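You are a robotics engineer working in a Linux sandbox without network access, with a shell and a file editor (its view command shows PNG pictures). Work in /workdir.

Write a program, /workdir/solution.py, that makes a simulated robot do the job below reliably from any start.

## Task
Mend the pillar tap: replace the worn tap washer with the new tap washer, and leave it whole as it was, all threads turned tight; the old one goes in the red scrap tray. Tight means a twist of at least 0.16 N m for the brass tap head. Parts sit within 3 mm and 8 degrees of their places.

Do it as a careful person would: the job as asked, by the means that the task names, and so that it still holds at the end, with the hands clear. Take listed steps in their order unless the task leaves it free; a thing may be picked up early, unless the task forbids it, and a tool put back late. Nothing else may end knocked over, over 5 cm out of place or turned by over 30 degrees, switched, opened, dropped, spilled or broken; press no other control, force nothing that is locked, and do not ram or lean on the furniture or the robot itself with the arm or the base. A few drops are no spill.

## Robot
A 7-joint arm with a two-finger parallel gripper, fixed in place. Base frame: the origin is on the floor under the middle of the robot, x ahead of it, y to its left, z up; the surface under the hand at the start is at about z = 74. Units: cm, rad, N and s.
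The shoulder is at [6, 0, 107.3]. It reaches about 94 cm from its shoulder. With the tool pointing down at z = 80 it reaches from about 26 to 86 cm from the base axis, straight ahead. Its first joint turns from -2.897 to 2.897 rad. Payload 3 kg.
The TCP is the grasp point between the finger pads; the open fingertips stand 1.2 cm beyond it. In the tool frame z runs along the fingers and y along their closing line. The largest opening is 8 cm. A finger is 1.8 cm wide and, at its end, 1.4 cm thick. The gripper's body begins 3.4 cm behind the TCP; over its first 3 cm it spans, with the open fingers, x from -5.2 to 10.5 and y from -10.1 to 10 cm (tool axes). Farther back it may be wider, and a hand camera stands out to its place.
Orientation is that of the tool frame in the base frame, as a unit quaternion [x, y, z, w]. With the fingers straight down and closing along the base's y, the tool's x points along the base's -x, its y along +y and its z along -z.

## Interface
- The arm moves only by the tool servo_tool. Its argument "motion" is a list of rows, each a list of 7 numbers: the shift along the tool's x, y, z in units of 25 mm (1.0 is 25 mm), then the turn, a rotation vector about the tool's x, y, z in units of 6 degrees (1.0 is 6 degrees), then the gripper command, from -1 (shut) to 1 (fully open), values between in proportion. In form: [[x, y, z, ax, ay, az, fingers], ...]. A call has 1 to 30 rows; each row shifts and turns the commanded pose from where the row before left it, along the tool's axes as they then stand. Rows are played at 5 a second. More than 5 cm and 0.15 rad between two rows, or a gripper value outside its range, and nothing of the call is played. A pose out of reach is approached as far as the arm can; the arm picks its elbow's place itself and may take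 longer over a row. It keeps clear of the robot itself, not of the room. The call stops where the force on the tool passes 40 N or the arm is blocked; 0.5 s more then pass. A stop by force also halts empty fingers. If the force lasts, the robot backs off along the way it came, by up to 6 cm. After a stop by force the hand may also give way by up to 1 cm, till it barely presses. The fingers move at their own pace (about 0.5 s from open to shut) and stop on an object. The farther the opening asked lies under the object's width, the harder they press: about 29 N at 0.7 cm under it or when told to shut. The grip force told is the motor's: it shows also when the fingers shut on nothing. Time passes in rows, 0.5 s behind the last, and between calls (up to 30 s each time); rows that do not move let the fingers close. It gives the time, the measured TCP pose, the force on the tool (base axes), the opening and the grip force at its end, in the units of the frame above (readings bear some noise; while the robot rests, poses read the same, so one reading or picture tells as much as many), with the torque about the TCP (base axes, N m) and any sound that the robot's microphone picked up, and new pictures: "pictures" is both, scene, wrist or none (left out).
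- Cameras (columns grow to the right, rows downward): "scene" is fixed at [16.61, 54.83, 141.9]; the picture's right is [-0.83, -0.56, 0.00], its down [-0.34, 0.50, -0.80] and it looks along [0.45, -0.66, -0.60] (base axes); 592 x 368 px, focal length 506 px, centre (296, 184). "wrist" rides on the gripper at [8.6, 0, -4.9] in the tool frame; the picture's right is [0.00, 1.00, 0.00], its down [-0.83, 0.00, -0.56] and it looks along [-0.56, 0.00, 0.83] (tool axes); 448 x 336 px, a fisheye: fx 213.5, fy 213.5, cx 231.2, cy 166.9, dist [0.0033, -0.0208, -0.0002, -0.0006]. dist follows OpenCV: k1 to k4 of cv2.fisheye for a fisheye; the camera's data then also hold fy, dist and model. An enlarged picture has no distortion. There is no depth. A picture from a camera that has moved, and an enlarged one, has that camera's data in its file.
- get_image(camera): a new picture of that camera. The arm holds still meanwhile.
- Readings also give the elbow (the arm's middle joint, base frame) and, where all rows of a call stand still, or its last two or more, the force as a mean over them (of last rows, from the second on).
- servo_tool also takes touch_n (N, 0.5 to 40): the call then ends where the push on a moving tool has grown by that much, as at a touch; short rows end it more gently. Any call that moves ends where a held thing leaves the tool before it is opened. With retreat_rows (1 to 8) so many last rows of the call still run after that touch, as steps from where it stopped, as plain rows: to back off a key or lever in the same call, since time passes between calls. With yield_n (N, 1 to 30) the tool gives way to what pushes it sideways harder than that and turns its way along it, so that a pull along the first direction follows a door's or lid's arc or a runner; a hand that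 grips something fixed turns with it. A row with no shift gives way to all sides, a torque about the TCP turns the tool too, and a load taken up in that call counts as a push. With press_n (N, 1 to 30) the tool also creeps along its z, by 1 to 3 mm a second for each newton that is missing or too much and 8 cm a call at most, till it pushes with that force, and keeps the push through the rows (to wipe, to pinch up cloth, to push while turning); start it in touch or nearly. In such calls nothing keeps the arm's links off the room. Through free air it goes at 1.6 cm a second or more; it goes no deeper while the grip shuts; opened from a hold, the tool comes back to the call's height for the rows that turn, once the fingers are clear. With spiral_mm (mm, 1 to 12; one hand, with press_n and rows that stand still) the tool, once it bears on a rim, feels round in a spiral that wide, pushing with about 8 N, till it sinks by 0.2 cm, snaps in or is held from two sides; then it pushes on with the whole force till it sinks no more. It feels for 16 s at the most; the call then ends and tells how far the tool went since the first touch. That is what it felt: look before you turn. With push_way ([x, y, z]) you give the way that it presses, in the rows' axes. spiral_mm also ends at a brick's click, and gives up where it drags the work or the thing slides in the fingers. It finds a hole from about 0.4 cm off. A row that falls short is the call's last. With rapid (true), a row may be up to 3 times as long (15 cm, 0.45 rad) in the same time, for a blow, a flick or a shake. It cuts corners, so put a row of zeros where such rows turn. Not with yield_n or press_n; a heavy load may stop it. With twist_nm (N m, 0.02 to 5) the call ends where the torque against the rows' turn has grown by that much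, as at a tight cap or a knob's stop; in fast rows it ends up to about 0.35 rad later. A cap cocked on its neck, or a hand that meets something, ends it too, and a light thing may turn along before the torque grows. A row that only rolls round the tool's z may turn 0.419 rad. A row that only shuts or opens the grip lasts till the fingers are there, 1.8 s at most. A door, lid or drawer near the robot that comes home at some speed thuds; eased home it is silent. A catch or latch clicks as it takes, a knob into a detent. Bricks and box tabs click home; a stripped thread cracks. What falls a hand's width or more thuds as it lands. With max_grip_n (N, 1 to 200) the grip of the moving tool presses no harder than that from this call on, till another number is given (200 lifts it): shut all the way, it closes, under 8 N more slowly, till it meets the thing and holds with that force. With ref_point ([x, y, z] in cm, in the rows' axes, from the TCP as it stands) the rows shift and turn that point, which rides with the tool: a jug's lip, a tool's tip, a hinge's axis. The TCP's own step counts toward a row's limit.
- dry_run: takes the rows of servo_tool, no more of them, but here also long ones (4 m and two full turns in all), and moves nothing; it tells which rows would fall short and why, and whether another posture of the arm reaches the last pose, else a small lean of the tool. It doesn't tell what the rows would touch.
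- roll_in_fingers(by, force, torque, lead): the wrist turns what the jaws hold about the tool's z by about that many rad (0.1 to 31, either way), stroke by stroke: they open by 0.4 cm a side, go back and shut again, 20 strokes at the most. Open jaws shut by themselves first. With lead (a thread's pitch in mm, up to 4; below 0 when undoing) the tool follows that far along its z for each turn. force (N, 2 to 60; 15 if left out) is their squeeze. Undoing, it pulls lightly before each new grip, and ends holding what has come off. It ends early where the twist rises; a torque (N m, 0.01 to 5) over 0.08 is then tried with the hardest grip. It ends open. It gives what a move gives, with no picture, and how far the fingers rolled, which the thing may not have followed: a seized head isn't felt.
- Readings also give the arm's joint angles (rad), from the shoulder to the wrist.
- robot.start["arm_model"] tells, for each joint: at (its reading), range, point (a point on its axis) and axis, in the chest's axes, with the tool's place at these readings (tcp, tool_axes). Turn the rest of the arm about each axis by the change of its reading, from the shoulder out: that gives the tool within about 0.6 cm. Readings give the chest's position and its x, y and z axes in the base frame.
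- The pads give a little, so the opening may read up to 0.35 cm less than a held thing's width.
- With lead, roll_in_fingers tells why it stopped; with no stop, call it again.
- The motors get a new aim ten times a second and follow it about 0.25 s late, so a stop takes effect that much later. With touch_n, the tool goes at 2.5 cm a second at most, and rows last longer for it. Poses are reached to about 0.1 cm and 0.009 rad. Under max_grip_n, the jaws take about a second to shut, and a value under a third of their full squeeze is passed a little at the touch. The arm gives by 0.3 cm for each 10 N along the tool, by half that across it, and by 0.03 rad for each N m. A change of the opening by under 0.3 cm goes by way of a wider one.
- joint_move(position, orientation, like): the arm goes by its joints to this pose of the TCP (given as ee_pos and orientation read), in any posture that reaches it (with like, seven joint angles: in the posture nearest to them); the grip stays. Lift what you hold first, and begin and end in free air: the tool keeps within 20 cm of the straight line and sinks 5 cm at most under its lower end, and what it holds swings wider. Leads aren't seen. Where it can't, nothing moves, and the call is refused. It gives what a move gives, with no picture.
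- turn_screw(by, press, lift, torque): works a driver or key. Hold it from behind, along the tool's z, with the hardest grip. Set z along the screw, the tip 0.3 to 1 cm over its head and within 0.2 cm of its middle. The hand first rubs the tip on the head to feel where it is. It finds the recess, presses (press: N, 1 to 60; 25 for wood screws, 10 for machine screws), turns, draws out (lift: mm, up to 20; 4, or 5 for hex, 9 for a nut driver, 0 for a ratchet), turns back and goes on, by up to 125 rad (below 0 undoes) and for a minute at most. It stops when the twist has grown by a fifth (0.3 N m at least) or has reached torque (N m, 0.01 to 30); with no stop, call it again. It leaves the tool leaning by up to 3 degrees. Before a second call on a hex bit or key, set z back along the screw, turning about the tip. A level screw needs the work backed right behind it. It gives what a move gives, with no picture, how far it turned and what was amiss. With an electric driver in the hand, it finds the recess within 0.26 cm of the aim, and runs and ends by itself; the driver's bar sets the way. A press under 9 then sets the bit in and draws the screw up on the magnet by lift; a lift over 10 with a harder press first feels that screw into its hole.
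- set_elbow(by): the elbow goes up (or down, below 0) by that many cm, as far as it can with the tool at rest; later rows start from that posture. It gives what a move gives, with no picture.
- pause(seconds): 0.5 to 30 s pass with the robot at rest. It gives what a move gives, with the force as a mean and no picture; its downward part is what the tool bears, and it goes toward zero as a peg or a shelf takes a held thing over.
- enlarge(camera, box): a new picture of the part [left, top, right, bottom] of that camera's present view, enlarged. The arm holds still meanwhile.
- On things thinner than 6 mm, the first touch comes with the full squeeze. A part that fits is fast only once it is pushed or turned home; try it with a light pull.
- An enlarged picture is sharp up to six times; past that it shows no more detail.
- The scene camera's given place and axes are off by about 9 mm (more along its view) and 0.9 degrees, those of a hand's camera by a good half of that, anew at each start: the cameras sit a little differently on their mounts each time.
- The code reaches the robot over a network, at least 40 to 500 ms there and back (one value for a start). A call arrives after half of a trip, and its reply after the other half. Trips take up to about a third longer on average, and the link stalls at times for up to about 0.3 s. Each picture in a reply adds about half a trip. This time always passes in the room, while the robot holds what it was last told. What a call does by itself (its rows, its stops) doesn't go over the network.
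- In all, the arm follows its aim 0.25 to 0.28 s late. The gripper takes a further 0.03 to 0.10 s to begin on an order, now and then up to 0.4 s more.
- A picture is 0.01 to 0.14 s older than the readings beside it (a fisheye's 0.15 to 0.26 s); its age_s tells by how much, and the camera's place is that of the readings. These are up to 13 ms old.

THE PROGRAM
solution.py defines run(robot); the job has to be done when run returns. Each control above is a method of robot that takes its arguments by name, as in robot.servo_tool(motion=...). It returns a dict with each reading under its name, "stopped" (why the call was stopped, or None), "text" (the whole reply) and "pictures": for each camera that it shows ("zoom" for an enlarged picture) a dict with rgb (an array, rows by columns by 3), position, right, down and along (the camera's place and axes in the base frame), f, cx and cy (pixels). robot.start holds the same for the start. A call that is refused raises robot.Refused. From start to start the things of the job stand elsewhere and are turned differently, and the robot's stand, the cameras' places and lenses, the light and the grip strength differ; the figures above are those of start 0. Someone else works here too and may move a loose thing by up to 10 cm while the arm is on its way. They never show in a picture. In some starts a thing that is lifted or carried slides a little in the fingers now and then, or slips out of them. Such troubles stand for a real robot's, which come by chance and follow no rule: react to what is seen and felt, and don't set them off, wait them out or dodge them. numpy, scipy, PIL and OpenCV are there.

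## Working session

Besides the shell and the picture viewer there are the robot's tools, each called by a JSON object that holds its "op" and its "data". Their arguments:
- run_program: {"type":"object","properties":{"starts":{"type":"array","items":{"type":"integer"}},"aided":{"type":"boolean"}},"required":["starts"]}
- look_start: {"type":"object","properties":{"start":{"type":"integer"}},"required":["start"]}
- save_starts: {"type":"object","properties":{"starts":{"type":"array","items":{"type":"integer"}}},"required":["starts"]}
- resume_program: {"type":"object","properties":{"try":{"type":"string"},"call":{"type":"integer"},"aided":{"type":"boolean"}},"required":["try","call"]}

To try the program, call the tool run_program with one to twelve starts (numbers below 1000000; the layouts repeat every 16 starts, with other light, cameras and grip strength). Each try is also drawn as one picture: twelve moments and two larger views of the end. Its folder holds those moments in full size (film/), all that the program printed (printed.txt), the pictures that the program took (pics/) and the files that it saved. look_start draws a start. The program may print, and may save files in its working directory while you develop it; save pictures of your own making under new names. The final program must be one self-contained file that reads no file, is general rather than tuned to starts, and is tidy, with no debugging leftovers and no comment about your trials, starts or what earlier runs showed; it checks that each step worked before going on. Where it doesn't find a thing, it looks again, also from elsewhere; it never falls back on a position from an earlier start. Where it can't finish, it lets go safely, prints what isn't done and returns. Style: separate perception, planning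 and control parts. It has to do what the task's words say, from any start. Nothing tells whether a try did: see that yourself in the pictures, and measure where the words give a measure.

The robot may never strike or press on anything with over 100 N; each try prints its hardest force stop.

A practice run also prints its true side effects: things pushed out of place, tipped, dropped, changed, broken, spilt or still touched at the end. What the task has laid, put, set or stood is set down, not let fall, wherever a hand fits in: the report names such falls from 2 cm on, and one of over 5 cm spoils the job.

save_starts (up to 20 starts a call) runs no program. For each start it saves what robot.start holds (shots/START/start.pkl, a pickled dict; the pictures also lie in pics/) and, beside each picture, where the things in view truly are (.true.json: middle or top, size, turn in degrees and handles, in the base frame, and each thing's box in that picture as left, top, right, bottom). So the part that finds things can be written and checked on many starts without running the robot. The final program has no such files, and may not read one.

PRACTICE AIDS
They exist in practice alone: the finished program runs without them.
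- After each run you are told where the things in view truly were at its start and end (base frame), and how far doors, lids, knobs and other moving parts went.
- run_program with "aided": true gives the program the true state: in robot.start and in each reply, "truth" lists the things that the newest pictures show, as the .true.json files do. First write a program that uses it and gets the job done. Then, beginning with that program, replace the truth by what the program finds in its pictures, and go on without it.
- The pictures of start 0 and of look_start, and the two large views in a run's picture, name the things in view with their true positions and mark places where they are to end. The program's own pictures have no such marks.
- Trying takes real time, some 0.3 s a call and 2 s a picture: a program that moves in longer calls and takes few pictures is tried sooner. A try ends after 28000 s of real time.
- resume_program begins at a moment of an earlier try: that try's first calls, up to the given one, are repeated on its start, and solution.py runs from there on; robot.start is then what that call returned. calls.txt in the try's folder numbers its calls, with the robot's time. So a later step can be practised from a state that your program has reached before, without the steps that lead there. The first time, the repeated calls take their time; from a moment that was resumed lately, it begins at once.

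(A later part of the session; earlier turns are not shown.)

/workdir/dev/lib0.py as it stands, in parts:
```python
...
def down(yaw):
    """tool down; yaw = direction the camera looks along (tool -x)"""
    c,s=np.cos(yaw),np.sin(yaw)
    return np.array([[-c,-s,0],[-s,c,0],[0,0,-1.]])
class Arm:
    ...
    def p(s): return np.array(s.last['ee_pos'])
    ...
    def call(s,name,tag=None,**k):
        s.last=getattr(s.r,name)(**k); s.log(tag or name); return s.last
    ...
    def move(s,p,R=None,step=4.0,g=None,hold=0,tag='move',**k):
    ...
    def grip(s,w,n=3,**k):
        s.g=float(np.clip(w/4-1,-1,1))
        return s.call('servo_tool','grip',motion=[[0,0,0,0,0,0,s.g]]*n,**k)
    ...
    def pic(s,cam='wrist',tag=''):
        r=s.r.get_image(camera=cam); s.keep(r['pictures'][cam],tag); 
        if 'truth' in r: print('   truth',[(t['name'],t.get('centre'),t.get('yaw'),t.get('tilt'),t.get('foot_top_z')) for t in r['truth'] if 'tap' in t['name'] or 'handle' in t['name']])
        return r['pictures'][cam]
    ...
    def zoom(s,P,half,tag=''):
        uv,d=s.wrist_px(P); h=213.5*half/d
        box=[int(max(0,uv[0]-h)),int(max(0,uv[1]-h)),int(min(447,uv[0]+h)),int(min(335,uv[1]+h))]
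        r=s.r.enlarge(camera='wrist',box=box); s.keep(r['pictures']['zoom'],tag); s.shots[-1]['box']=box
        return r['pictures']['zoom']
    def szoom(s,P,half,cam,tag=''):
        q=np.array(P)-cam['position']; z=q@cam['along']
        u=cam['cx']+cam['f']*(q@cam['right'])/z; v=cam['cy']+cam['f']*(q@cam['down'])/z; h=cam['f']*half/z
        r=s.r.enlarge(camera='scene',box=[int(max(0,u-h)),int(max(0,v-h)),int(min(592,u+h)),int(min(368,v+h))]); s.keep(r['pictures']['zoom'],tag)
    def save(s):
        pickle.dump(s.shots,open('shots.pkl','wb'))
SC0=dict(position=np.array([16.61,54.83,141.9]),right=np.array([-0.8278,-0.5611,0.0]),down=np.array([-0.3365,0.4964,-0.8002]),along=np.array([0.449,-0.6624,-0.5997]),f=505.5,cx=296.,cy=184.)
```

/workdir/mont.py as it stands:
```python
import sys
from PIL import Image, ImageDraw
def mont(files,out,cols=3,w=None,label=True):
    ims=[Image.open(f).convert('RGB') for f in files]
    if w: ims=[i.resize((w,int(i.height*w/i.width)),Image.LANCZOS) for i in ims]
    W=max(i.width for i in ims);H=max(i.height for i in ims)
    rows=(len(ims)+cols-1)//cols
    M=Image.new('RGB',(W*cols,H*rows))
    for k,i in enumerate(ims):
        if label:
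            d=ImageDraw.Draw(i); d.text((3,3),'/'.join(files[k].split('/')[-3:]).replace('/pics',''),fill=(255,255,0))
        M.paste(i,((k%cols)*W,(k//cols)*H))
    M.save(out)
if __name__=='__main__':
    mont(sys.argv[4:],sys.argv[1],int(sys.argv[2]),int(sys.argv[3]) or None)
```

```bash
cd /workdir; R=$(ls -d runs/* | tail -1); echo $R; cat $R/printed.txt | cut -c1-420;  python3 mont.py tmp/m.png 4 400 $(ls $R/pics/*.png | tail -n 12)
```

```text
runs/006_start0
grip       t=26.8 p=[56.05 23.98 75.55] yaw=45.2 z=[ 0.001 -0.002] F=[-0.2, 0.6, -0.5] T=[-0.01, 0.01, -0.04] w=5.02 g=0.1 stop=None ['mean force: [-0.04, -0.01, 0.09]']
move       t=28.0 p=[55.87 24.   82.04] yaw=45.2 z=[ 0.001 -0.002] F=[-0.2, 0.7, -0.6] T=[0.03, 0.0, 0.03] w=5.02 g=0.0 stop=None []
   truth [('new tap washer', [49.8, 14.9, 75.7], 68.0, 0, [74.0, 77.4]), ('brass tap head', [66.8, 9.0, 85.1], -90.0, 0, [82.0, 88.2]), ('cross handle', [56.0, 24.0, 75.0], -90.0, 0, [74.0, 75.9]), ('tap leaflet', [88.3, 1.8, 87.3], -78.0, 0, [74.0, 100.5])]
move       t=29.5 p=[55.89 24.15 94.07] yaw=45.2 z=[ 0.001 -0.002] F=[0.7, -0.3, -0.6] T=[0.04, -0.04, 0.02] w=5.02 g=0.1 stop=None []
move       t=31.6 p=[66.86  8.99 91.98] yaw=-0.0 z=[-0.004  0.   ] F=[0.4, 0.6, 0.3] T=[-0.05, -0.01, 0.01] w=5.02 g=0.1 stop=None []
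   truth [('new tap washer', [49.8, 14.9, 75.7], 68.0, 0, [74.0, 77.4]), ('brass tap head', [66.8, 9.0, 85.1], -90.0, 0, [82.0, 88.2]), ('cross handle', [56.0, 24.0, 75.0], -90.0, 0, [74.0, 75.9]), ('tap leaflet', [88.3, 1.8, 87.3], -78.0, 0, [74.0, 100.5])]
move       t=35.2 p=[66.76  9.04 85.09] yaw=0.2 z=[-0.004 -0.004] F=[0.1, 0.5, 0.7] T=[-0.04, 0.0, -0.01] w=5.02 g=0.0 stop=None []
grip       t=38.0 p=[66.77  9.03 85.12] yaw=0.2 z=[0.004 0.002] F=[-0.1, -0.8, 0.8] T=[0.06, -0.08, 0.01] w=3.01 g=28.9 stop=None ['mean force: [-0.64, -0.73, -0.01]']
turn       t=39.3 p=[66.77  9.02 85.12] yaw=2.2 z=[0.004 0.002] F=[-0.5, 0.8, 0.4] T=[0.02, -0.02, -0.27] w=3.01 g=28.8 stop=None ['mean force: [-0.42, 0.12, 0.02]']
turn       t=40.5 p=[66.77  9.02 85.12] yaw=5.5 z=[0.004 0.002] F=[-0.6, 0.2, 0.5] T=[-0.02, 0.02, -0.24] w=3.01 g=29.1 stop=None ['mean force: [-0.59, 0.05, 0.18]']
turn       t=41.8 p=[66.77  9.02 85.12] yaw=8.4 z=[0.004 0.002] F=[-0.4, 0.1, 0.4] T=[0.04, 0.03, -0.21] w=3.01 g=29.2 stop=None ['mean force: [-0.33, -0.37, 0.09]']
turn       t=43.0 p=[66.77  9.02 85.12] yaw=11.4 z=[0.004 0.002] F=[-0.5, 0.3, -0.8] T=[0.02, -0.01, -0.19] w=3.01 g=29.0 stop=None ['mean force: [-0.28, 0.74, -0.38]']
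turn       t=44.2 p=[66.77  9.02 85.12] yaw=14.9 z=[0.004 0.003] F=[-0.5, -1.3, 0.8] T=[-0.02, 0.01, -0.12] w=3.01 g=28.8 stop=None ['mean force: [0.12, -0.47, 0.14]']
turn       t=46.1 p=[66.77  9.02 85.13] yaw=17.6 z=[0.004 0.003] F=[3.1, -1.2, -3.9] T=[0.03, 0.03, -0.12] w=3.01 g=28.5 stop=None ['mean force: [0.64, -0.22, -0.19]']
turn       t=47.4 p=[66.77  9.01 85.13] yaw=23.7 z=[0.002 0.002] F=[5.0, 0.5, -3.1] T=[0.0, 0.08, -0.1] w=3.01 g=28.7 stop=None ['mean force: [5.31, 0.49, -3.43]']
turn       t=48.6 p=[66.77  9.01 85.13] yaw=30.0 z=[0.001 0.002] F=[1.4, -0.1, -2.6] T=[-0.01, -0.01, -0.01] w=3.01 g=28.6 stop=None ['mean force: [0.7, -0.04, -2.65]']
turn       t=49.8 p=[66.77  9.01 85.13] yaw=35.7 z=[0.001 0.003] F=[-1.8, -3.9, 0.0] T=[0.0, -0.05, -0.03] w=3.01 g=29.0 stop=None ['mean force: [-0.89, -3.57, -0.61]']
turn       t=51.0 p=[66.77  9.01 85.14] yaw=42.1 z=[0.001 0.003] F=[-0.3, -0.6, 0.2] T=[-0.02, 0.0, 0.02] w=3.01 g=29.3 stop=None ['mean force: [-0.27, -0.45, -0.43]']
turn       t=52.2 p=[66.78  9.   85.14] yaw=47.8 z=[0.001 0.003] F=[0.2, -1.1, -0.2] T=[-0.02, -0.04, 0.04] w=3.01 g=29.1 stop=None ['mean force: [0.07, -0.95, -0.33]']
turn       t=53.4 p=[66.78  9.   85.14] yaw=53.7 z=[-0.     0.004] F=[1.8, -1.2, -3.4] T=[-0.02, 0.02, 0.0] w=3.01 g=29.3 stop=None ['mean force: [2.56, -1.02, -2.59]']
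turn       t=54.6 p=[66.77  9.   85.14] yaw=60.0 z=[-0.     0.004] F=[3.0, -1.0, -3.0] T=[-0.01, -0.04, -0.02] w=3.01 g=29.6 stop=None ['mean force: [2.72, -1.45, -3.28]']
grip       t=57.2 p=[66.78  8.98 85.02] yaw=60.0 z=[-0.     0.004] F=[-0.5, -0.4, -0.3] T=[-0.01, -0.02, 0.01] w=4.5 g=0.1 stop=None ['mean force: [0.0, -0.1, 0.01]']
   truth [('new tap washer', [49.8, 14.9, 75.7], 68.0, 0, [74.0, 77.4]), ('brass tap head', [66.8, 9.0, 85.1], -30.0, 0, [82.0, 88.2]), ('cross handle', [56.0, 24.0, 75.0], -90.0, 0, [74.0, 75.9]), ('tap leaflet', [88.3, 1.8, 87.3], -78.0, 0, [74.0, 100.5])]
move       t=60.0 p=[66.75  9.05 85.12] yaw=-0.0 z=[0.    0.004] F=[-0.2, 0.7, -0.2] T=[0.0, 0.02, 0.0] w=4.5 g=0.1 stop=None []
roll_in_fingers t=84.3 p=[66.77  9.03 85.26] yaw=179.7 z=[ 0.002 -0.004] F=[-0.2, -0.4, 0.0] T=[-0.02, -0.02, 0.01] w=4.59 g=0.1 stop=None ['mean force: [-0.11, 0.14, 0.2]', 'fingers rolled: -6.283', 'strokes: 3']
   truth [('new tap washer', [49.8, 14.9, 75.7], 68.0, 0, [74.0, 77.4]), ('brass tap head', [66.8, 9.0, 85.3], -30.0, 0, [82.2, 88.4]), ('cross handle', [56.0, 24.0, 75.0], -90.0, 0, [74.0, 75.9]), ('tap leaflet', [88.3, 1.8, 87.3], -78.0, 0, [74.0, 100.5])]
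```

```bash
cd /workdir; tail -3 runs/006_start0/calls.txt
cat > dev/e5.py <<'EOF'
def run(robot):
    a=Arm(robot); a.g=4.5/4-1; a.cR=down(np.pi)
    T=np.array([66.8,9.0,0]); H=np.array([56,24,0.])
    a.move(a.cp,down(np.pi/2),astep=0.4); a.move(T+[0,0,85.3],down(0))
    for k in range(14):
        a.grip(0,n=5,max_grip_n=60)
        z=a.p[2]
        a.move(a.cp+[0,0,0.05],down(np.radians(120)),astep=0.14,hold=3,tag='turn')
        z=a.p[2]; c=a.cp.copy()
        a.move(c+[0,0,0.2],hold=3,tag='pull')
        if a.p[2]-z>0.12: break
        a.move(c,hold=1,tag='back')
        a.grip(4.5,n=2)
        a.move(a.cp,down(0),astep=0.4)
    a.zoom(a.p,4); a.szoom(T+[0,0,85],5,SC0); a.pic()
    for k in range(4): a.move(a.cp+[0,0,0.6],step=.3,hold=2,tag='lift')
    a.zoom(a.p,4); a.szoom(T+[0,0,85],5,SC0); a.pic()
    a.move(a.cp+[0,0,4],step=1); a.move(a.cp,down(0))
    a.zoom(T+[0,0,84],4); a.szoom(T+[0,0,86],5,SC0); a.pic()
    a.save()
EOF
cat dev/lib0.py dev/e5.py > solution.py
```

```text
53 84.4 s enlarge
54 84.6 s enlarge
55 84.7 s get_image
```

{"op": "resume_program", "data": {"try": "006_start0", "call": 52, "aided": true}}

```text
start 0: the program ran to its end; ended at 178 s after 56 calls; force stops 0; side effects: spare tap head is still touched; picture: runs/007_start0/film.png
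truly, at the start (base frame, cm): new tap washer middle [49.8, 14.9, 75.7], turned 68.0 degrees; brass tap head middle [66.8, 9.0, 85.1], turned -90.0 degrees; cross handle middle [66.8, 9.0, 88.2], turned -90.0 degrees; scrap tray top [53.3, 2.9, 74.4], turned -118.0 degrees; red scrap tray middle [53.3, 2.9, 74.9], turned -118.0 degrees; red seal middle [56.8, -25.5, 74.6], turned -90.0 degrees; trap body middle [68.2, -24.5, 77.6], turned 0.0 degrees
truly, at the end (base frame, cm): new tap washer middle [49.8, 14.9, 75.7], turned 68.0 degrees; brass tap head middle [66.7, 9.0, 92.3], turned -30.0 degrees; cross handle middle [56.0, 24.0, 75.0], turned -90.0 degrees; worn tap washer middle [66.8, 9.0, 82.9], turned -90.0 degrees; scrap tray top [53.3, 2.9, 74.4], turned -118.0 degrees; red scrap tray middle [53.3, 2.9, 74.9], turned -118.0 degrees; tap leaflet middle [88.3, 1.8, 87.3], turned -78.0 degrees; trap body middle [68.2, -24.5, 77.6], turned 0.0 degrees; red seal middle [56.8, -25.5, 74.6], turned -90.0 degrees
.1, 0.0, 0.7] T=[0.01, 0.04, 0.01] w=4.5 g=0.1 stop=None []
grip       t=159.6 p=[66.74  9.   85.39] yaw=0.5 z=[ 0.004 -0.006] F=[0.4, 1.8, 1.9] T=[-0.01, -0.01, 0.02] w=2.99 g=29.6 stop=None ['mean force: [-0.26, 1.4, 0.92]']
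turn       t=163.8 p=[66.8   9.03 85.37] yaw=120.7 z=[ 0.002 -0.004] F=[-0.8, -0.1, -0.2] T=[0.08, -0.05, -0.03] w=2.99 g=28.2 stop=None ['mean force: [0.22, 0.38, 0.39]']
pull       t=165.3 p=[66.81  9.01 85.53] yaw=120.7 z=[ 0.002 -0.004] F=[0.7, -0.1, -1.2] T=[-0.04, 0.0, 0.01] w=2.99 g=28.9 stop=None ['mean force: [-0.08, -0.02, -1.86]']
   truth [('new tap washer', [49.8, 14.9, 75.7], 68.0, 0, [74.0, 77.4]), ('brass tap head', [66.8, 9.1, 85.8], 90.0, 1, [82.7, 88.9]), ('cross handle', [56.0, 24.0, 75.0], -90.0, 0, [74.0, 75.9]), ('worn tap washer', [66.8, 9.0, 82.9], -90.0, 0, [81.2, 84.6]), ('tap leaflet', [88.3, 1.8, 87.3], -78.0, 0, [74.0, 100.5])]
lift       t=167.2 p=[66.73  8.98 86.15] yaw=120.5 z=[ 0.003 -0.006] F=[-0.6, 0.2, -2.1] T=[-0.03, 0.01, 0.0] w=2.99 g=29.0 stop=None ['mean force: [-0.16, 0.35, -2.02]']
lift       t=168.6 p=[66.82  9.03 86.75] yaw=120.5 z=[ 0.003 -0.006] F=[0.2, -0.4, -1.9] T=[0.01, -0.05, 0.0] w=2.99 g=28.6 stop=None ['mean force: [-0.02, -0.03, -1.89]']
lift       t=170.0 p=[66.7   8.97 87.35] yaw=120.5 z=[ 0.002 -0.004] F=[-0.5, -0.3, -1.6] T=[-0.01, -0.03, -0.01] w=2.99 g=28.9 stop=None ['mean force: [-0.29, 0.14, -1.62]']
lift       t=171.4 p=[66.71  8.96 87.91] yaw=120.5 z=[ 0.002 -0.004] F=[0.0, -0.4, -2.1] T=[0.01, 0.01, -0.01] w=2.99 g=29.1 stop=None ['mean force: [0.02, 0.04, -2.31]']
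   truth [('new tap washer', [49.8, 14.9, 75.7], 68.0, 0, [74.0, 77.4]), ('brass tap head', [66.7, 9.0, 88.2], 90.0, 1, [85.1, 91.3]), ('cross handle', [56.0, 24.0, 75.0], -90.0, 0, [74.0, 75.9]), ('worn tap washer', [66.8, 9.0, 82.9], -90.0, 0, [81.2, 84.6]), ('tap leaflet', [88.3, 1.8, 87.3], -78.0, 0, [74.0, 100.5])]
move       t=173.3 p=[66.75  9.04 91.84] yaw=120.5 z=[ 0.002 -0.004] F=[-0.2, 0.7, -1.8] T=[-0.05, 0.03, 0.0] w=2.99 g=29.2 stop=None []
move       t=177.3 p=[66.58  9.09 91.97] yaw=0.9 z=[ 0.    -0.004] F=[0.1, -0.2, -1.5] T=[-0.01, 0.01, 0.02] w=2.99 g=29.3 stop=None []
   truth [('new tap washer', [49.8, 14.9, 75.7], 68.0, 0, [74.0, 77.4]), ('brass tap head', [66.7, 9.0, 92.3], -30.0, 0, [89.2, 95.4]), ('cross handle', [56.0, 24.0, 75.0], -90.0, 0, [74.0, 75.9]), ('worn tap washer', [66.8, 9.0, 82.9], -90.0, 0, [81.2, 84.6]), ('tap leaflet', [88.3, 1.8, 87.3], -78.0, 0, [74.0, 100.5])]
```

```bash
cd /workdir; R=$(ls -d runs/* | tail -1); echo $R; cat $R/printed.txt | grep -v '^grip\|^back' | sed 's/z=\[[^]]*\]//; s/stop=None//' | cut -c1-330;  python3 mont.py tmp/m.png 3 448 $(ls $R/pics/*.png | tail -n 9)
```

```text
runs/007_start0
move       t=85.4 p=[66.71  9.03 85.39] yaw=90.2  F=[0.5, -0.9, -0.3] T=[0.02, 0.01, 0.0] w=4.51 g=0.1  []
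move       t=88.6 p=[66.68  9.05 85.3 ] yaw=0.3  F=[0.1, -0.4, 0.5] T=[0.02, -0.01, 0.03] w=4.51 g=0.0  []
turn       t=94.6 p=[66.86  8.91 85.35] yaw=120.7  F=[3.8, -4.3, -0.2] T=[0.0, 0.01, -0.02] w=3.0 g=29.1  ['mean force: [3.75, -3.69, -0.11]']
pull       t=96.1 p=[66.86  8.91 85.35] yaw=120.7  F=[4.1, -1.5, -4.6] T=[-0.02, -0.07, 0.01] w=3.0 g=29.1  ['mean force: [3.68, -2.29, -3.7]']
move       t=100.3 p=[66.77  9.02 85.27] yaw=0.5  F=[0.7, -0.3, 0.1] T=[-0.02, -0.03, 0.03] w=4.5 g=0.1  []
turn       t=106.3 p=[66.8   9.04 85.33] yaw=120.9  F=[3.3, 0.7, 1.9] T=[-0.01, 0.06, -0.01] w=2.98 g=28.7  ['mean force: [2.43, 0.48, 1.83]']
pull       t=107.7 p=[66.81  9.04 85.33] yaw=120.7  F=[1.2, -0.2, -2.4] T=[0.02, -0.04, 0.03] w=2.98 g=28.8  ['mean force: [1.07, -0.22, -2.25]']
move       t=112.0 p=[66.74  8.99 85.28] yaw=0.3  F=[-0.4, -0.5, 0.7] T=[0.03, -0.02, -0.01] w=4.44 g=0.0  []
turn       t=118.0 p=[66.82  8.98 85.35] yaw=120.7  F=[-3.0, -1.9, 2.3] T=[0.0, 0.01, 0.0] w=2.99 g=29.5  ['mean force: [-3.67, -1.34, 2.71]']
pull       t=119.4 p=[66.82  8.98 85.35] yaw=120.7  F=[0.4, -0.1, -3.4] T=[-0.02, -0.02, 0.05] w=2.99 g=28.7  ['mean force: [0.09, 0.07, -2.6]']
move       t=123.4 p=[66.83  9.06 85.28] yaw=0.1  F=[0.4, 0.2, 0.0] T=[-0.03, 0.01, -0.02] w=4.48 g=0.0  []
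turn       t=129.4 p=[66.78  9.08 85.34] yaw=120.7  F=[-1.7, 2.5, -0.4] T=[0.02, -0.02, 0.0] w=2.98 g=28.6  ['mean force: [-1.87, 1.62, 0.57]']
pull       t=130.8 p=[66.77  9.08 85.34] yaw=120.7  F=[4.2, 2.4, -4.6] T=[-0.02, -0.04, 0.02] w=2.98 g=29.1  ['mean force: [4.23, 1.75, -4.66]']
move       t=134.9 p=[66.84  8.92 85.32] yaw=-0.0  F=[0.1, -0.3, -0.4] T=[-0.02, 0.03, 0.0] w=4.47 g=0.1  []
turn       t=140.9 p=[66.8   9.06 85.36] yaw=120.6  F=[0.9, 4.1, 2.0] T=[0.0, 0.05, -0.06] w=3.0 g=29.0  ['mean force: [0.65, 3.38, 1.77]']
pull       t=142.3 p=[66.8   9.06 85.36] yaw=120.6  F=[2.3, 2.7, -3.0] T=[-0.01, 0.01, -0.02] w=3.0 g=28.8  ['mean force: [2.46, 3.8, -2.43]']
move       t=146.4 p=[66.83  8.97 85.31] yaw=0.0  F=[0.2, -1.1, -0.6] T=[-0.04, 0.05, 0.0] w=4.49 g=0.0  []
turn       t=152.4 p=[66.77  9.04 85.33] yaw=120.6  F=[2.5, -2.1, 0.4] T=[-0.05, -0.01, 0.05] w=3.01 g=28.9  ['mean force: [2.88, -1.51, -0.06]']
pull       t=153.8 p=[66.76  9.03 85.38] yaw=120.8  F=[7.2, -1.9, -2.6] T=[0.01, -0.11, 0.05] w=3.01 g=28.8  ['mean force: [7.07, -1.69, -2.24]']
move       t=157.8 p=[66.76  8.96 85.37] yaw=0.1  F=[-0.1, 0.0, 0.7] T=[0.01, 0.04, 0.01] w=4.5 g=0.1  []
turn       t=163.8 p=[66.8   9.03 85.37] yaw=120.7  F=[-0.8, -0.1, -0.2] T=[0.08, -0.05, -0.03] w=2.99 g=28.2  ['mean force: [0.22, 0.38, 0.39]']
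pull       t=165.3 p=[66.81  9.01 85.53] yaw=120.7  F=[0.7, -0.1, -1.2] T=[-0.04, 0.0, 0.01] w=2.99 g=28.9  ['mean force: [-0.08, -0.02, -1.86]']
   truth [('new tap washer', [49.8, 14.9, 75.7], 68.0, 0, [74.0, 77.4]), ('brass tap head', [66.8, 9.1, 85.8], 90.0, 1, [82.7, 88.9]), ('cross handle', [56.0, 24.0, 75.0], -90.0, 0, [74.0, 75.9]), ('worn tap washer', [66.8, 9.0, 82.9], -90.0, 0, [81.2, 84.6]), ('tap leaflet', [88.3, 1.8, 87.3], -78.0, 0, [74.0, 100.5])]
lift       t=167.2 p=[66.73  8.98 86.15] yaw=120.5  F=[-0.6, 0.2, -2.1] T=[-0.03, 0.01, 0.0] w=2.99 g=29.0  ['mean force: [-0.16, 0.35, -2.02]']
lift       t=168.6 p=[66.82  9.03 86.75] yaw=120.5  F=[0.2, -0.4, -1.9] T=[0.01, -0.05, 0.0] w=2.99 g=28.6  ['mean force: [-0.02, -0.03, -1.89]']
lift       t=170.0 p=[66.7   8.97 87.35] yaw=120.5  F=[-0.5, -0.3, -1.6] T=[-0.01, -0.03, -0.01] w=2.99 g=28.9  ['mean force: [-0.29, 0.14, -1.62]']
lift       t=171.4 p=[66.71  8.96 87.91] yaw=120.5  F=[0.0, -0.4, -2.1] T=[0.01, 0.01, -0.01] w=2.99 g=29.1  ['mean force: [0.02, 0.04, -2.31]']
   truth [('new tap washer', [49.8, 14.9, 75.7], 68.0, 0, [74.0, 77.4]), ('brass tap head', [66.7, 9.0, 88.2], 90.0, 1, [85.1, 91.3]), ('cross handle', [56.0, 24.0, 75.0], -90.0, 0, [74.0, 75.9]), ('worn tap washer', [66.8, 9.0, 82.9], -90.0, 0, [81.2, 84.6]), ('tap leaflet', [88.3, 1.8, 87.3], -78.0, 0, [74.0, 100.5])]
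move       t=173.3 p=[66.75  9.04 91.84] yaw=120.5  F=[-0.2, 0.7, -1.8] T=[-0.05, 0.03, 0.0] w=2.99 g=29.2  []
move       t=177.3 p=[66.58  9.09 91.97] yaw=0.9  F=[0.1, -0.2, -1.5] T=[-0.01, 0.01, 0.02] w=2.99 g=29.3  []
   truth [('new tap washer', [49.8, 14.9, 75.7], 68.0, 0, [74.0, 77.4]), ('brass tap head', [66.7, 9.0, 92.3], -30.0, 0, [89.2, 95.4]), ('cross handle', [56.0, 24.0, 75.0], -90.0, 0, [74.0, 75.9]), ('worn tap washer', [66.8, 9.0, 82.9], -90.0, 0, [81.2, 84.6]), ('tap leaflet', [88.3, 1.8, 87.3], -78.0, 0, [74.0, 100.5])]
```

View /workdir/tmp/m.png

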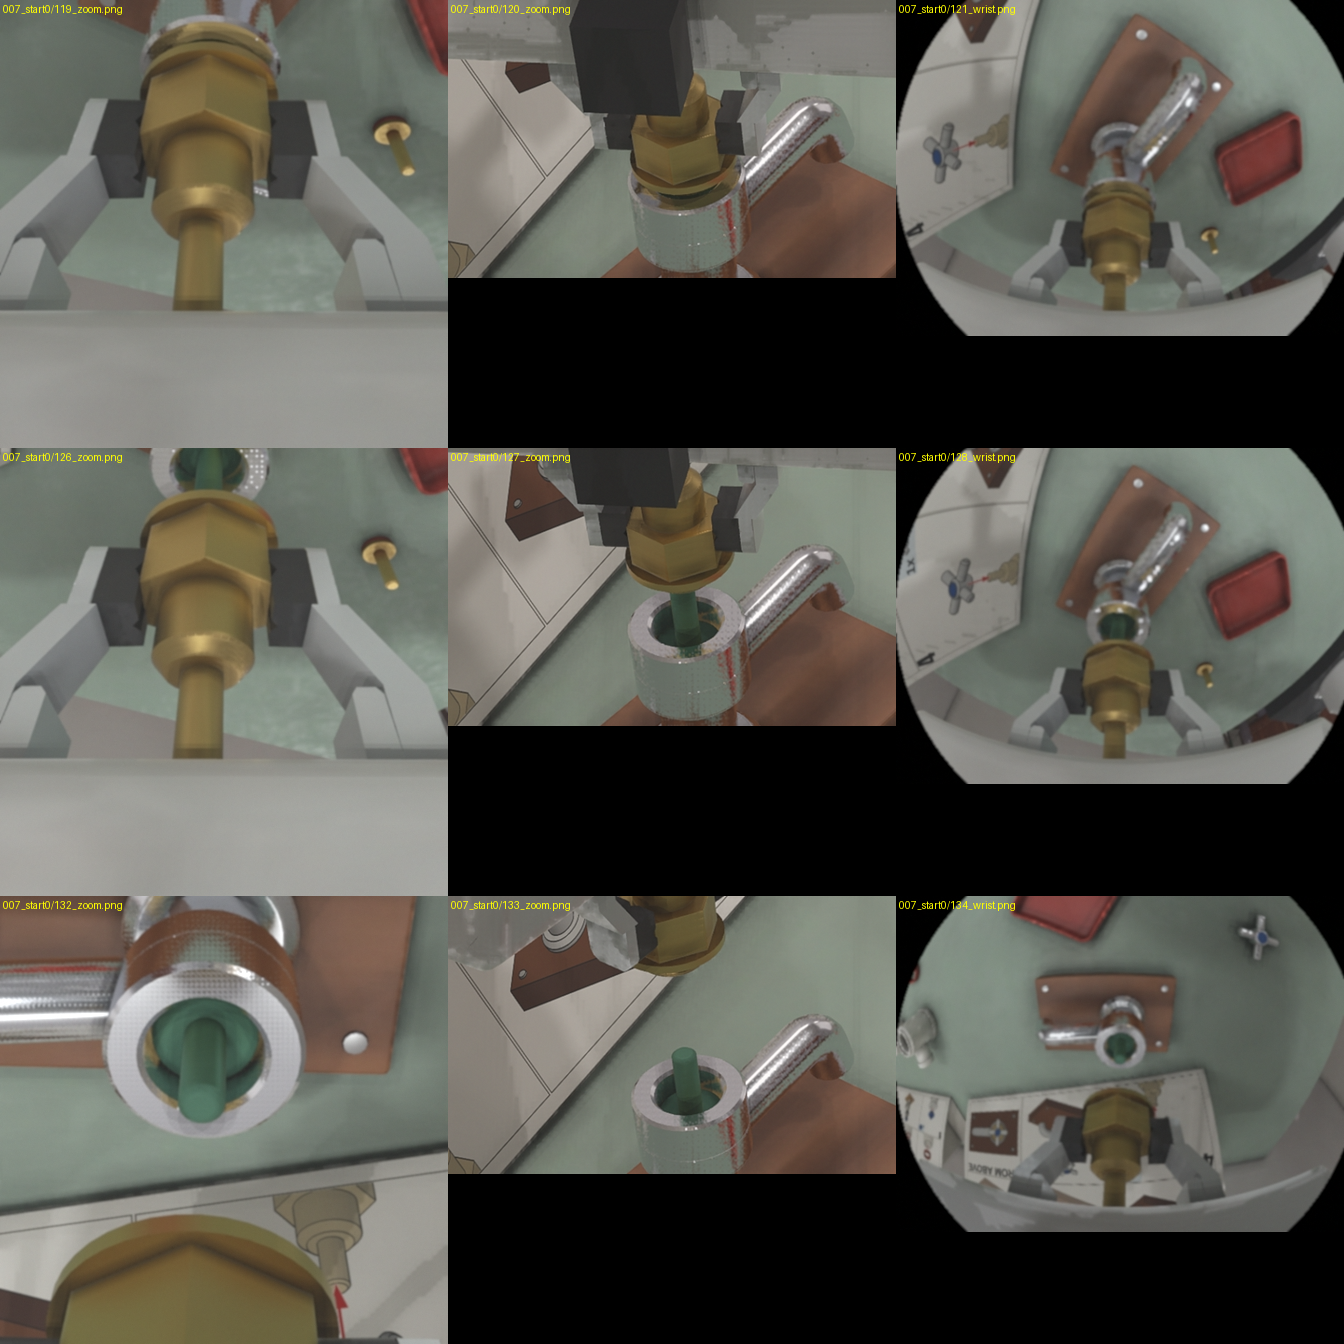

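```bash
cd /workdir; tail -4 runs/007_start0/calls.txt
cat > dev/e6.py <<'EOF'
def run(robot):
    a=Arm(robot); a.g=-1; a.cR=down(0)
    T=np.array([66.8,9.0,0]); H=np.array([56,24,0.]); K=np.array([64,23,0.]); S=np.array([53.3,2.9,0]); W=np.array([49.8,14.9,0])
    a.move(K+[0,0,92]); a.move(K+[0,0,78.5]); a.move(K+[0,0,76],step=0.15,touch_n=3,tag='set'); a.szoom(a.p,5,SC0)
    a.grip(5); a.move(K+[0,0,86],step=2); a.pic(); a.zoom(K+[0,0,77],4)
    a.move(K+[0,0,92]); a.move(T+[0,0,90],g=-0.4); a.move(T+[0,0,84.5],step=.6,touch_n=4); a.zoom(a.p,3)
    a.grip(0,n=6,max_grip_n=20); a.zoom(a.p,3)
    a.move(T+[0,0,85],step=.25,hold=2,tag='lift');a.move(T+[0,0,88],step=.5,hold=2,tag='lift'); a.zoom(a.p+[0,0,-1],3.5)
    a.move(S+[0,0,88]); a.move(S+[0,0,79]); a.move(S+[0,0,76],step=.15,touch_n=2,tag='set'); a.grip(2.4); a.move(S+[0,0,86],step=2); a.zoom(S+[0,0,75],6)
    a.move(W+[0,0,84]); a.zoom(W+[0,0,76],3); a.move(W+[0,0,77.3],step=.6); a.zoom(a.p+[0,0,-1],3.5)
    a.grip(0,n=6); a.move(W+[0,0,88]); a.zoom(a.p+[0,0,-1],3.5); a.move(T+[0,0,88]); a.move(T+[0,0,86.8],step=.2); a.zoom(a.p+[0,0,-2],3.5); a.pic()
    a.move(T+[0,0,83.8],step=.1,touch_n=3,tag='insert'); a.zoom(a.p+[0,0,-1],3.5); a.pic()
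    a.grip(2.4); a.move(T+[0,0,90],step=1); a.zoom(T+[0,0,83],3); a.pic()
    a.move(K+[0,0,90],g=.25); a.move(K+[0,0,82]); a.move(K+[0,0,77.1],step=.6); a.grip(0,n=6,max_grip_n=60); a.move(K+[0,0,90]); a.move(T+[0,0,90]); a.move(T+[0,0,88.2],step=.2); a.pic()
    a.move(T+[0,0,84.8],step=.1,touch_n=4,tag='head'); a.pic(); a.szoom(T+[0,0,85],5,SC0)
    a.save()
EOF
cat dev/lib0.py dev/e6.py > solution.py
```

```text
105 177.3 s servo_tool
106 177.4 s enlarge
107 177.5 s enlarge
108 177.7 s get_image
```

{"op": "resume_program", "data": {"try": "007_start0", "call": 105, "aided": true}}

```text
start 0: the program ran to its end; ended at 248 s after 52 calls; force stops 0; side effects: spare tap head is still touched; picture: runs/008_start0/film.png
truly, at the start (base frame, cm): new tap washer middle [49.8, 14.9, 75.7], turned 68.0 degrees; brass tap head middle [66.8, 9.0, 85.1], turned -90.0 degrees; cross handle middle [66.8, 9.0, 88.2], turned -90.0 degrees; scrap tray top [53.3, 2.9, 74.4], turned -118.0 degrees; red scrap tray middle [53.3, 2.9, 74.9], turned -118.0 degrees; red seal middle [56.8, -25.5, 74.6], turned -90.0 degrees; trap body middle [68.2, -24.5, 77.6], turned 0.0 degrees
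truly, at the end (base frame, cm): new tap washer middle [66.8, 9.0, 82.9], turned 70.0 degrees; brass tap head middle [66.8, 9.0, 85.7], turned -30.0 degrees; cross handle middle [56.0, 24.0, 75.0], turned -90.0 degrees; worn tap washer middle [53.2, 2.8, 76.1], turned -90.0 degrees; scrap tray top [53.3, 2.9, 74.4], turned -118.0 degrees; red scrap tray middle [53.3, 2.9, 74.9], turned -118.0 degrees; tap leaflet middle [88.3, 1.8, 87.3], turned -78.0 degrees; trap body middle [68.2, -24.5, 77.6], turned 0.0 degrees; red seal middle [56.8, -25.5, 74.6], turned -90.0 degrees
     t=228.8 p=[66.75  9.03 89.92] yaw=0.6 z=[-0.002 -0.006] F=[0.4, 0.5, 0.1] T=[-0.03, -0.01, -0.01] w=2.43 g=0.0 stop=None []
   truth [('new tap washer', [66.8, 8.9, 82.9], 71.0, 0, [81.2, 84.6]), ('brass tap head', [63.9, 22.8, 77.1], -29.0, 0, [74.0, 80.2]), ('cross handle', [56.0, 24.0, 75.0], -90.0, 0, [74.0, 75.9]), ('worn tap washer', [53.2, 2.8, 76.1], -90.0, 0, [74.4, 77.8]), ('tap leaflet', [88.3, 1.8, 87.3], -78.0, 0, [74.0, 100.5])]
move       t=230.5 p=[63.7  22.82 90.21] yaw=0.5 z=[ 0.   -0.01] F=[1.9, -1.0, 0.4] T=[0.05, 0.02, 0.0] w=5.01 g=0.0 stop=None []
move       t=231.5 p=[64.11 23.08 82.11] yaw=0.6 z=[-0.002 -0.006] F=[0.6, 0.9, 0.2] T=[0.0, -0.02, -0.02] w=5.01 g=0.0 stop=None []
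move       t=233.9 p=[64.08 23.01 77.04] yaw=0.6 z=[-0.002 -0.006] F=[0.3, -0.2, -0.5] T=[0.0, 0.03, -0.01] w=5.01 g=0.1 stop=None []
grip       t=235.9 p=[64.06 22.99 77.04] yaw=0.6 z=[-0.002 -0.006] F=[0.0, -0.4, -0.5] T=[0.03, -0.01, 0.01] w=2.98 g=29.3 stop=None ['mean force: [-0.21, -0.16, 0.01]']
move       t=237.3 p=[63.88 22.73 90.21] yaw=0.6 z=[-0.004 -0.006] F=[-0.7, 0.2, -2.5] T=[-0.01, -0.01, -0.05] w=2.98 g=29.0 stop=None []
move       t=238.7 p=[66.74  9.28 89.79] yaw=0.7 z=[-0.002 -0.004] F=[-0.4, 0.6, -2.2] T=[-0.04, 0.04, 0.0] w=2.98 g=28.7 stop=None []
move       t=241.2 p=[66.68  8.89 88.23] yaw=0.6 z=[-0.002 -0.006] F=[0.0, 1.3, -2.1] T=[-0.01, 0.0, 0.0] w=2.98 g=28.6 stop=None []
   truth [('new tap washer', [66.8, 8.9, 82.9], 71.0, 0, [81.2, 84.6]), ('brass tap head', [66.6, 8.9, 88.3], -29.0, 1, [85.2, 91.4]), ('cross handle', [56.0, 24.0, 75.0], -90.0, 0, [74.0, 75.9]), ('worn tap washer', [53.2, 2.8, 76.1], -90.0, 0, [74.4, 77.8]), ('tap leaflet', [88.3, 1.8, 87.3], -78.0, 0, [74.0, 100.5])]
head       t=247.4 p=[66.81  9.05 85.71] yaw=0.6 z=[ 0.002 -0.002] F=[3.8, 0.8, -2.5] T=[0.09, -0.08, 0.02] w=2.98 g=29.5 stop=stopped in row 27: the force on the tool changed by as much as was asked; the commanded pose now lies on the row's line, as far along as the tool got ["stopped in row 27: the force on the tool changed by as much as was asked; the commanded pose now lies on the row's line, as far along as the tool got"]
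   truth [('new tap washer', [66.8, 9.0, 82.9], 70.0, 0, [81.2, 84.6]), ('brass tap head', [66.8, 9.0, 85.7], -30.0, 0, [82.6, 88.8]), ('cross handle', [56.0, 24.0, 75.0], -90.0, 0, [74.0, 75.9]), ('worn tap washer', [53.2, 2.8, 76.1], -90.0, 0, [74.4, 77.8]), ('tap leaflet', [88.3, 1.8, 87.3], -78.0, 0, [74.0, 100.5])]
```

```bash
cd /workdir; cat > show.sh <<'EOF'
#!/bin/bash
R=${1:-$(ls -d runs/* | tail -1)}
echo $R; cat $R/printed.txt | sed "s/stop=None//; s/, ('tap leaflet.*//; s/stop=stopped in \(row [0-9]*\): the force on the tool changed[^\[]*\[[^]]*\]/TOUCH \1/; s/'mean force: /'mf/" | cut -c1-${2:-300}
EOF
chmod +x show.sh; ./show.sh | head -42 | sed 's/z=\[[^]]*\]//; s/ F=.*T=\[[^]]*\]//'; R=runs/008_start0; python3 mont.py tmp/m.png 5 360 $(ls $R/pics/*zoom.png | tail -n 13); grep -n "" $R/calls.txt | tail -4
```

```text
runs/008_start0
move       t=178.5 p=[63.91 22.64 91.64] yaw=0.8  w=2.98 g=29.0  []
move       t=179.9 p=[63.97 22.72 78.38] yaw=0.8  w=2.98 g=29.3  []
set        t=183.1 p=[63.93 22.82 76.82] yaw=0.8  w=2.98 g=29.1 TOUCH row 13
grip       t=184.7 p=[63.79 22.85 76.84] yaw=0.8  w=5.0 g=0.1  ['mf[0.02, 0.11, -0.16]']
move       t=186.3 p=[64.04 23.   86.07] yaw=0.8  w=5.0 g=0.0  []
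   truth [('new tap washer', [49.8, 14.9, 75.7], 68.0, 0, [74.0, 77.4]), ('brass tap head', [63.9, 22.8, 77.1], -29.0, 0, [74.0, 80.2]), ('cross handle', [56.0, 24.0, 75.0], -90.0, 0, [74.0, 75.9]), ('worn tap washer', [66.8, 9.0, 82.9], -90.0, 0, [81.2, 84.6])
move       t=187.7 p=[63.84 23.01 92.04] yaw=0.8  w=5.0 g=0.1  []
move       t=189.1 p=[66.66  8.96 89.9 ] yaw=0.9  w=2.4 g=0.2  []
move       t=191.9 p=[66.8   9.01 84.52] yaw=0.8  w=2.4 g=0.0  []
grip       t=194.5 p=[66.79  9.   84.54] yaw=0.8  w=0.81 g=20.0  ['mf[0.1, 0.0, 0.05]']
lift       t=196.0 p=[66.75  8.99 85.09] yaw=0.8  w=0.81 g=20.0  ['mf[-0.02, 0.31, 0.01]']
lift       t=198.2 p=[66.71  8.93 88.02] yaw=0.8  w=0.81 g=19.8  ['mf[-0.53, 0.19, -0.26]']
move       t=199.9 p=[53.1   2.76 88.36] yaw=0.8  w=0.81 g=19.7  []
move       t=201.2 p=[53.38  2.9  79.19] yaw=0.8  w=0.81 g=20.2  []
set        t=203.8 p=[53.26  2.82 77.73] yaw=0.8  w=0.81 g=19.6 TOUCH row 10
grip       t=205.2 p=[53.26  2.82 77.73] yaw=0.8  w=2.42 g=0.1  ['mf[-0.06, 0.26, 0.07]']
move       t=206.8 p=[53.14  2.97 86.04] yaw=0.8  w=2.42 g=0.1  []
move       t=208.4 p=[49.69 14.95 84.09] yaw=0.6  w=2.42 g=0.1  []
move       t=211.6 p=[49.74 15.07 77.23] yaw=0.6  w=2.42 g=0.1  []
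grip       t=214.2 p=[49.74 15.06 77.24] yaw=0.6  w=0.81 g=22.0  ['mf[0.11, 0.02, 0.24]']
move       t=215.4 p=[49.73 15.03 88.08] yaw=0.6  w=0.81 g=21.7  []
move       t=217.1 p=[66.93  8.72 87.98] yaw=0.7  w=0.81 g=21.4  []
move       t=219.1 p=[66.65  8.93 86.87] yaw=0.6  w=0.81 g=22.0  []
   truth [('new tap washer', [66.7, 8.9, 85.3], 71.0, 0, [83.6, 87.0]), ('brass tap head', [63.9, 22.8, 77.1], -29.0, 0, [74.0, 80.2]), ('cross handle', [56.0, 24.0, 75.0], -90.0, 0, [74.0, 75.9]), ('worn tap washer', [53.2, 2.8, 76.1], -90.0, 0, [74.4, 77.8])
insert     t=225.2 p=[66.71  8.94 84.43] yaw=0.6  w=0.81 g=21.8 TOUCH row 26
   truth [('new tap washer', [66.8, 8.9, 82.9], 71.0, 0, [81.2, 84.6]), ('brass tap head', [63.9, 22.8, 77.1], -29.0, 0, [74.0, 80.2]), ('cross handle', [56.0, 24.0, 75.0], -90.0, 0, [74.0, 75.9]), ('worn tap washer', [53.2, 2.8, 76.1], -90.0, 0, [74.4, 77.8])
grip       t=227.0 p=[66.72  8.94 84.43] yaw=0.6  w=2.43 g=0.1  ['mf[0.28, 0.03, -0.23]']
move       t=228.8 p=[66.75  9.03 89.92] yaw=0.6  w=2.43 g=0.0  []
   truth [('new tap washer', [66.8, 8.9, 82.9], 71.0, 0, [81.2, 84.6]), ('brass tap head', [63.9, 22.8, 77.1], -29.0, 0, [74.0, 80.2]), ('cross handle', [56.0, 24.0, 75.0], -90.0, 0, [74.0, 75.9]), ('worn tap washer', [53.2, 2.8, 76.1], -90.0, 0, [74.4, 77.8])
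move       t=230.5 p=[63.7  22.82 90.21] yaw=0.5  w=5.01 g=0.0  []
move       t=231.5 p=[64.11 23.08 82.11] yaw=0.6  w=5.01 g=0.0  []
move       t=233.9 p=[64.08 23.01 77.04] yaw=0.6  w=5.01 g=0.1  []
grip       t=235.9 p=[64.06 22.99 77.04] yaw=0.6  w=2.98 g=29.3  ['mf[-0.21, -0.16, 0.01]']
move       t=237.3 p=[63.88 22.73 90.21] yaw=0.6  w=2.98 g=29.0  []
move       t=238.7 p=[66.74  9.28 89.79] yaw=0.7  w=2.98 g=28.7  []
move       t=241.2 p=[66.68  8.89 88.23] yaw=0.6  w=2.98 g=28.6  []
   truth [('new tap washer', [66.8, 8.9, 82.9], 71.0, 0, [81.2, 84.6]), ('brass tap head', [66.6, 8.9, 88.3], -29.0, 1, [85.2, 91.4]), ('cross handle', [56.0, 24.0, 75.0], -90.0, 0, [74.0, 75.9]), ('worn tap washer', [53.2, 2.8, 76.1], -90.0, 0, [74.4, 77.8])
head       t=247.4 p=[66.81  9.05 85.71] yaw=0.6  w=2.98 g=29.5 TOUCH row 27
   truth [('new tap washer', [66.8, 9.0, 82.9], 70.0, 0, [81.2, 84.6]), ('brass tap head', [66.8, 9.0, 85.7], -30.0, 0, [82.6, 88.8]), ('cross handle', [56.0, 24.0, 75.0], -90.0, 0, [74.0, 75.9]), ('worn tap washer', [53.2, 2.8, 76.1], -90.0, 0, [74.4, 77.8])
154:154 241.3 s get_image
155:155 247.4 s servo_tool
156:156 247.5 s get_image
157:157 247.6 s enlarge
```

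View /workdir/tmp/m.png

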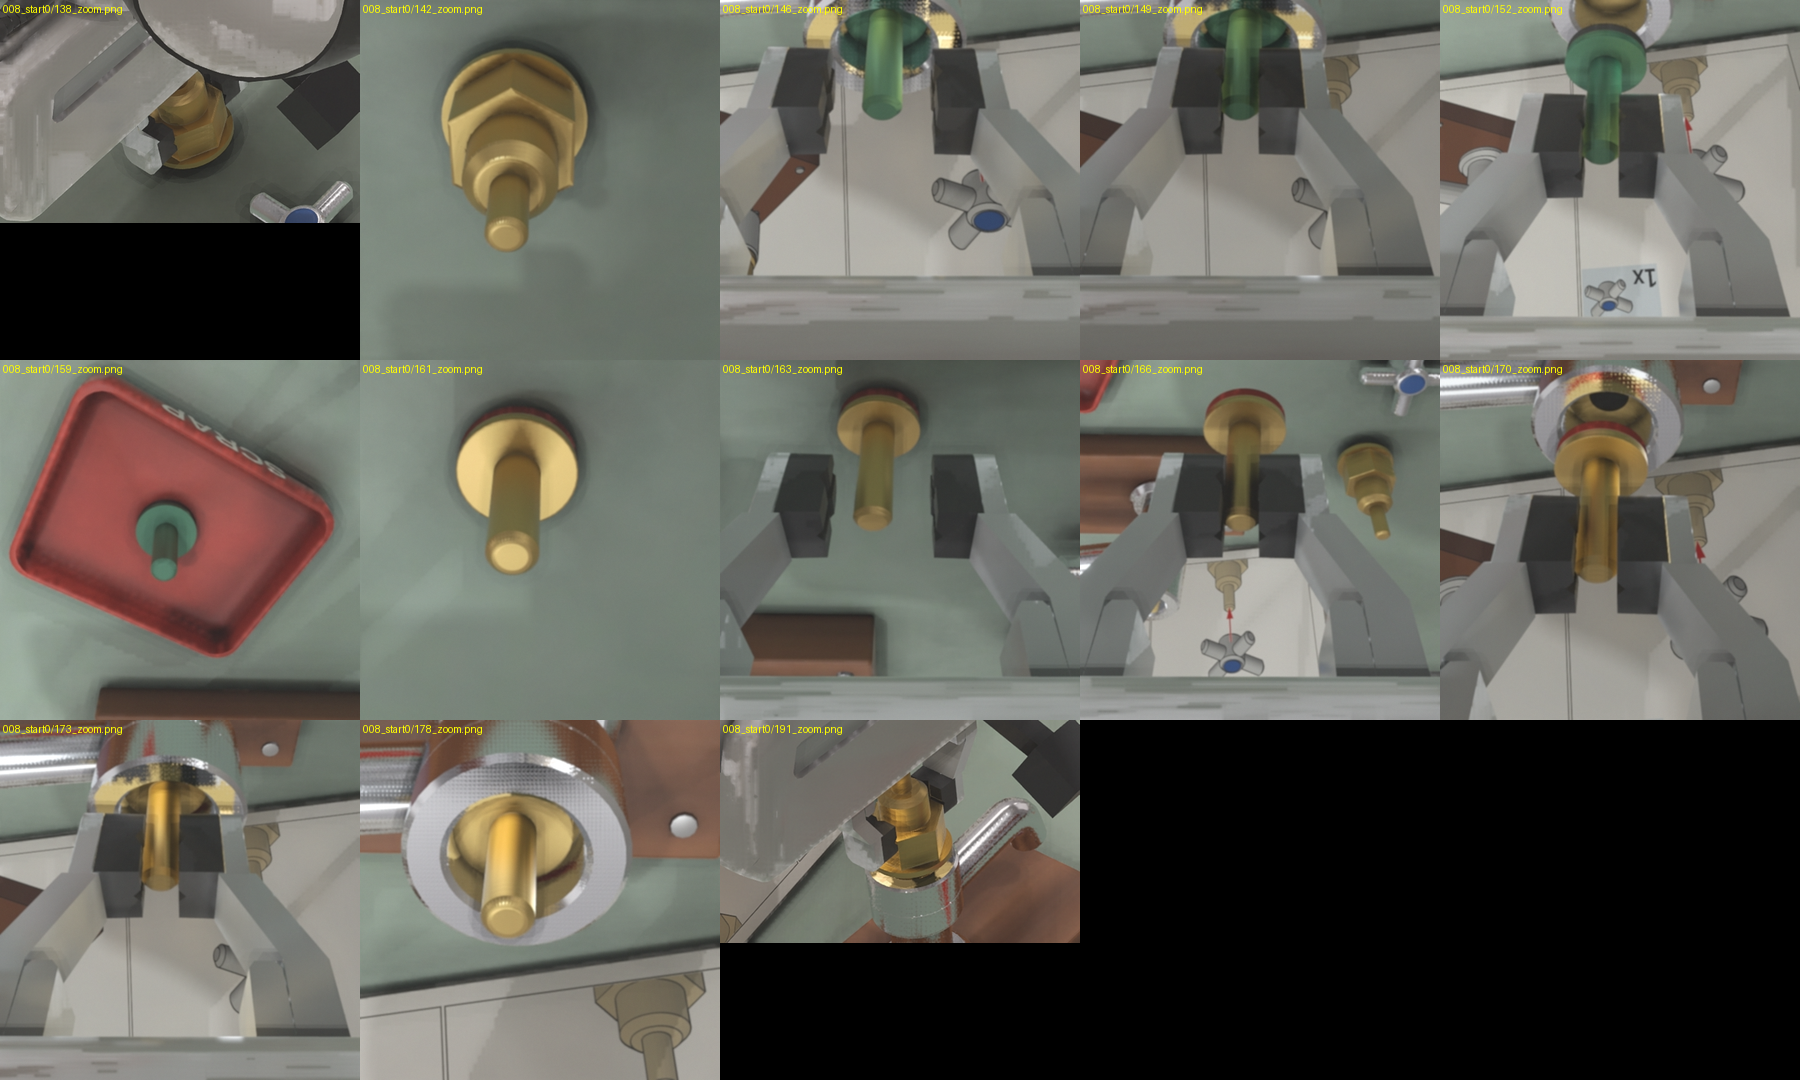

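```bash
cd /workdir; cat > dev/e7.py <<'EOF'
def run(robot):
    a=Arm(robot); a.g=-1; a.cR=down(0)
    T=np.array([66.8,9.0,0]); H=np.array([56,24,0.])
    z=a.p[2]-0.05
    yaw=0
    for k in range(14):
        z-=0.05*(0.5 if k==0 else 1)
        a.move(T+[0,0,z],down(np.radians(-60)),astep=0.2,hold=2,tag='turn',twist_nm=0.1)
        if a.last['stopped']: break
        a.grip(4.5,n=1); a.pic()
        a.move(a.cp,down(np.radians(60)),astep=0.4,tag='back')
        a.grip(0,n=2)
    a.call('pause',seconds=1); a.pic()
    y=np.arctan2(-a.R[1,0],-a.R[0,0]); a.cp=T+[0,0,z]
    for k in range(10):
        y-=np.radians(3)
        a.move(a.cp,down(y),hold=2,tag='tight'); 
        if a.last['wrist_torque'][2]>0.3: break
    a.grip(4.5); a.pic(); a.move(T+[0,0,93],step=1.5); a.move(a.cp,down(0)); a.zoom(T+[0,0,86],3)
    a.move(H+[0,0,93],down(np.pi/4),g=0.25); a.move(H+[0,0,79]); a.move(H+[0,0,75.6],step=.5); a.grip(0,n=4); a.move(H+[0,0,92]); a.move(T+[0,0,92]); a.move(T+[0,0,90.2],step=.2); a.pic()
    for k in range(16):
        a.move(a.cp-[0,0,0.12],hold=2,tag='push')
        if a.last['force'][2]>18: break
    a.pic(); a.grip(5); a.move(T+[0,0,95],step=1.5); a.pic()
    a.save()
EOF
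cat dev/lib0.py dev/e7.py > solution.py
```

```text
(no output)
```

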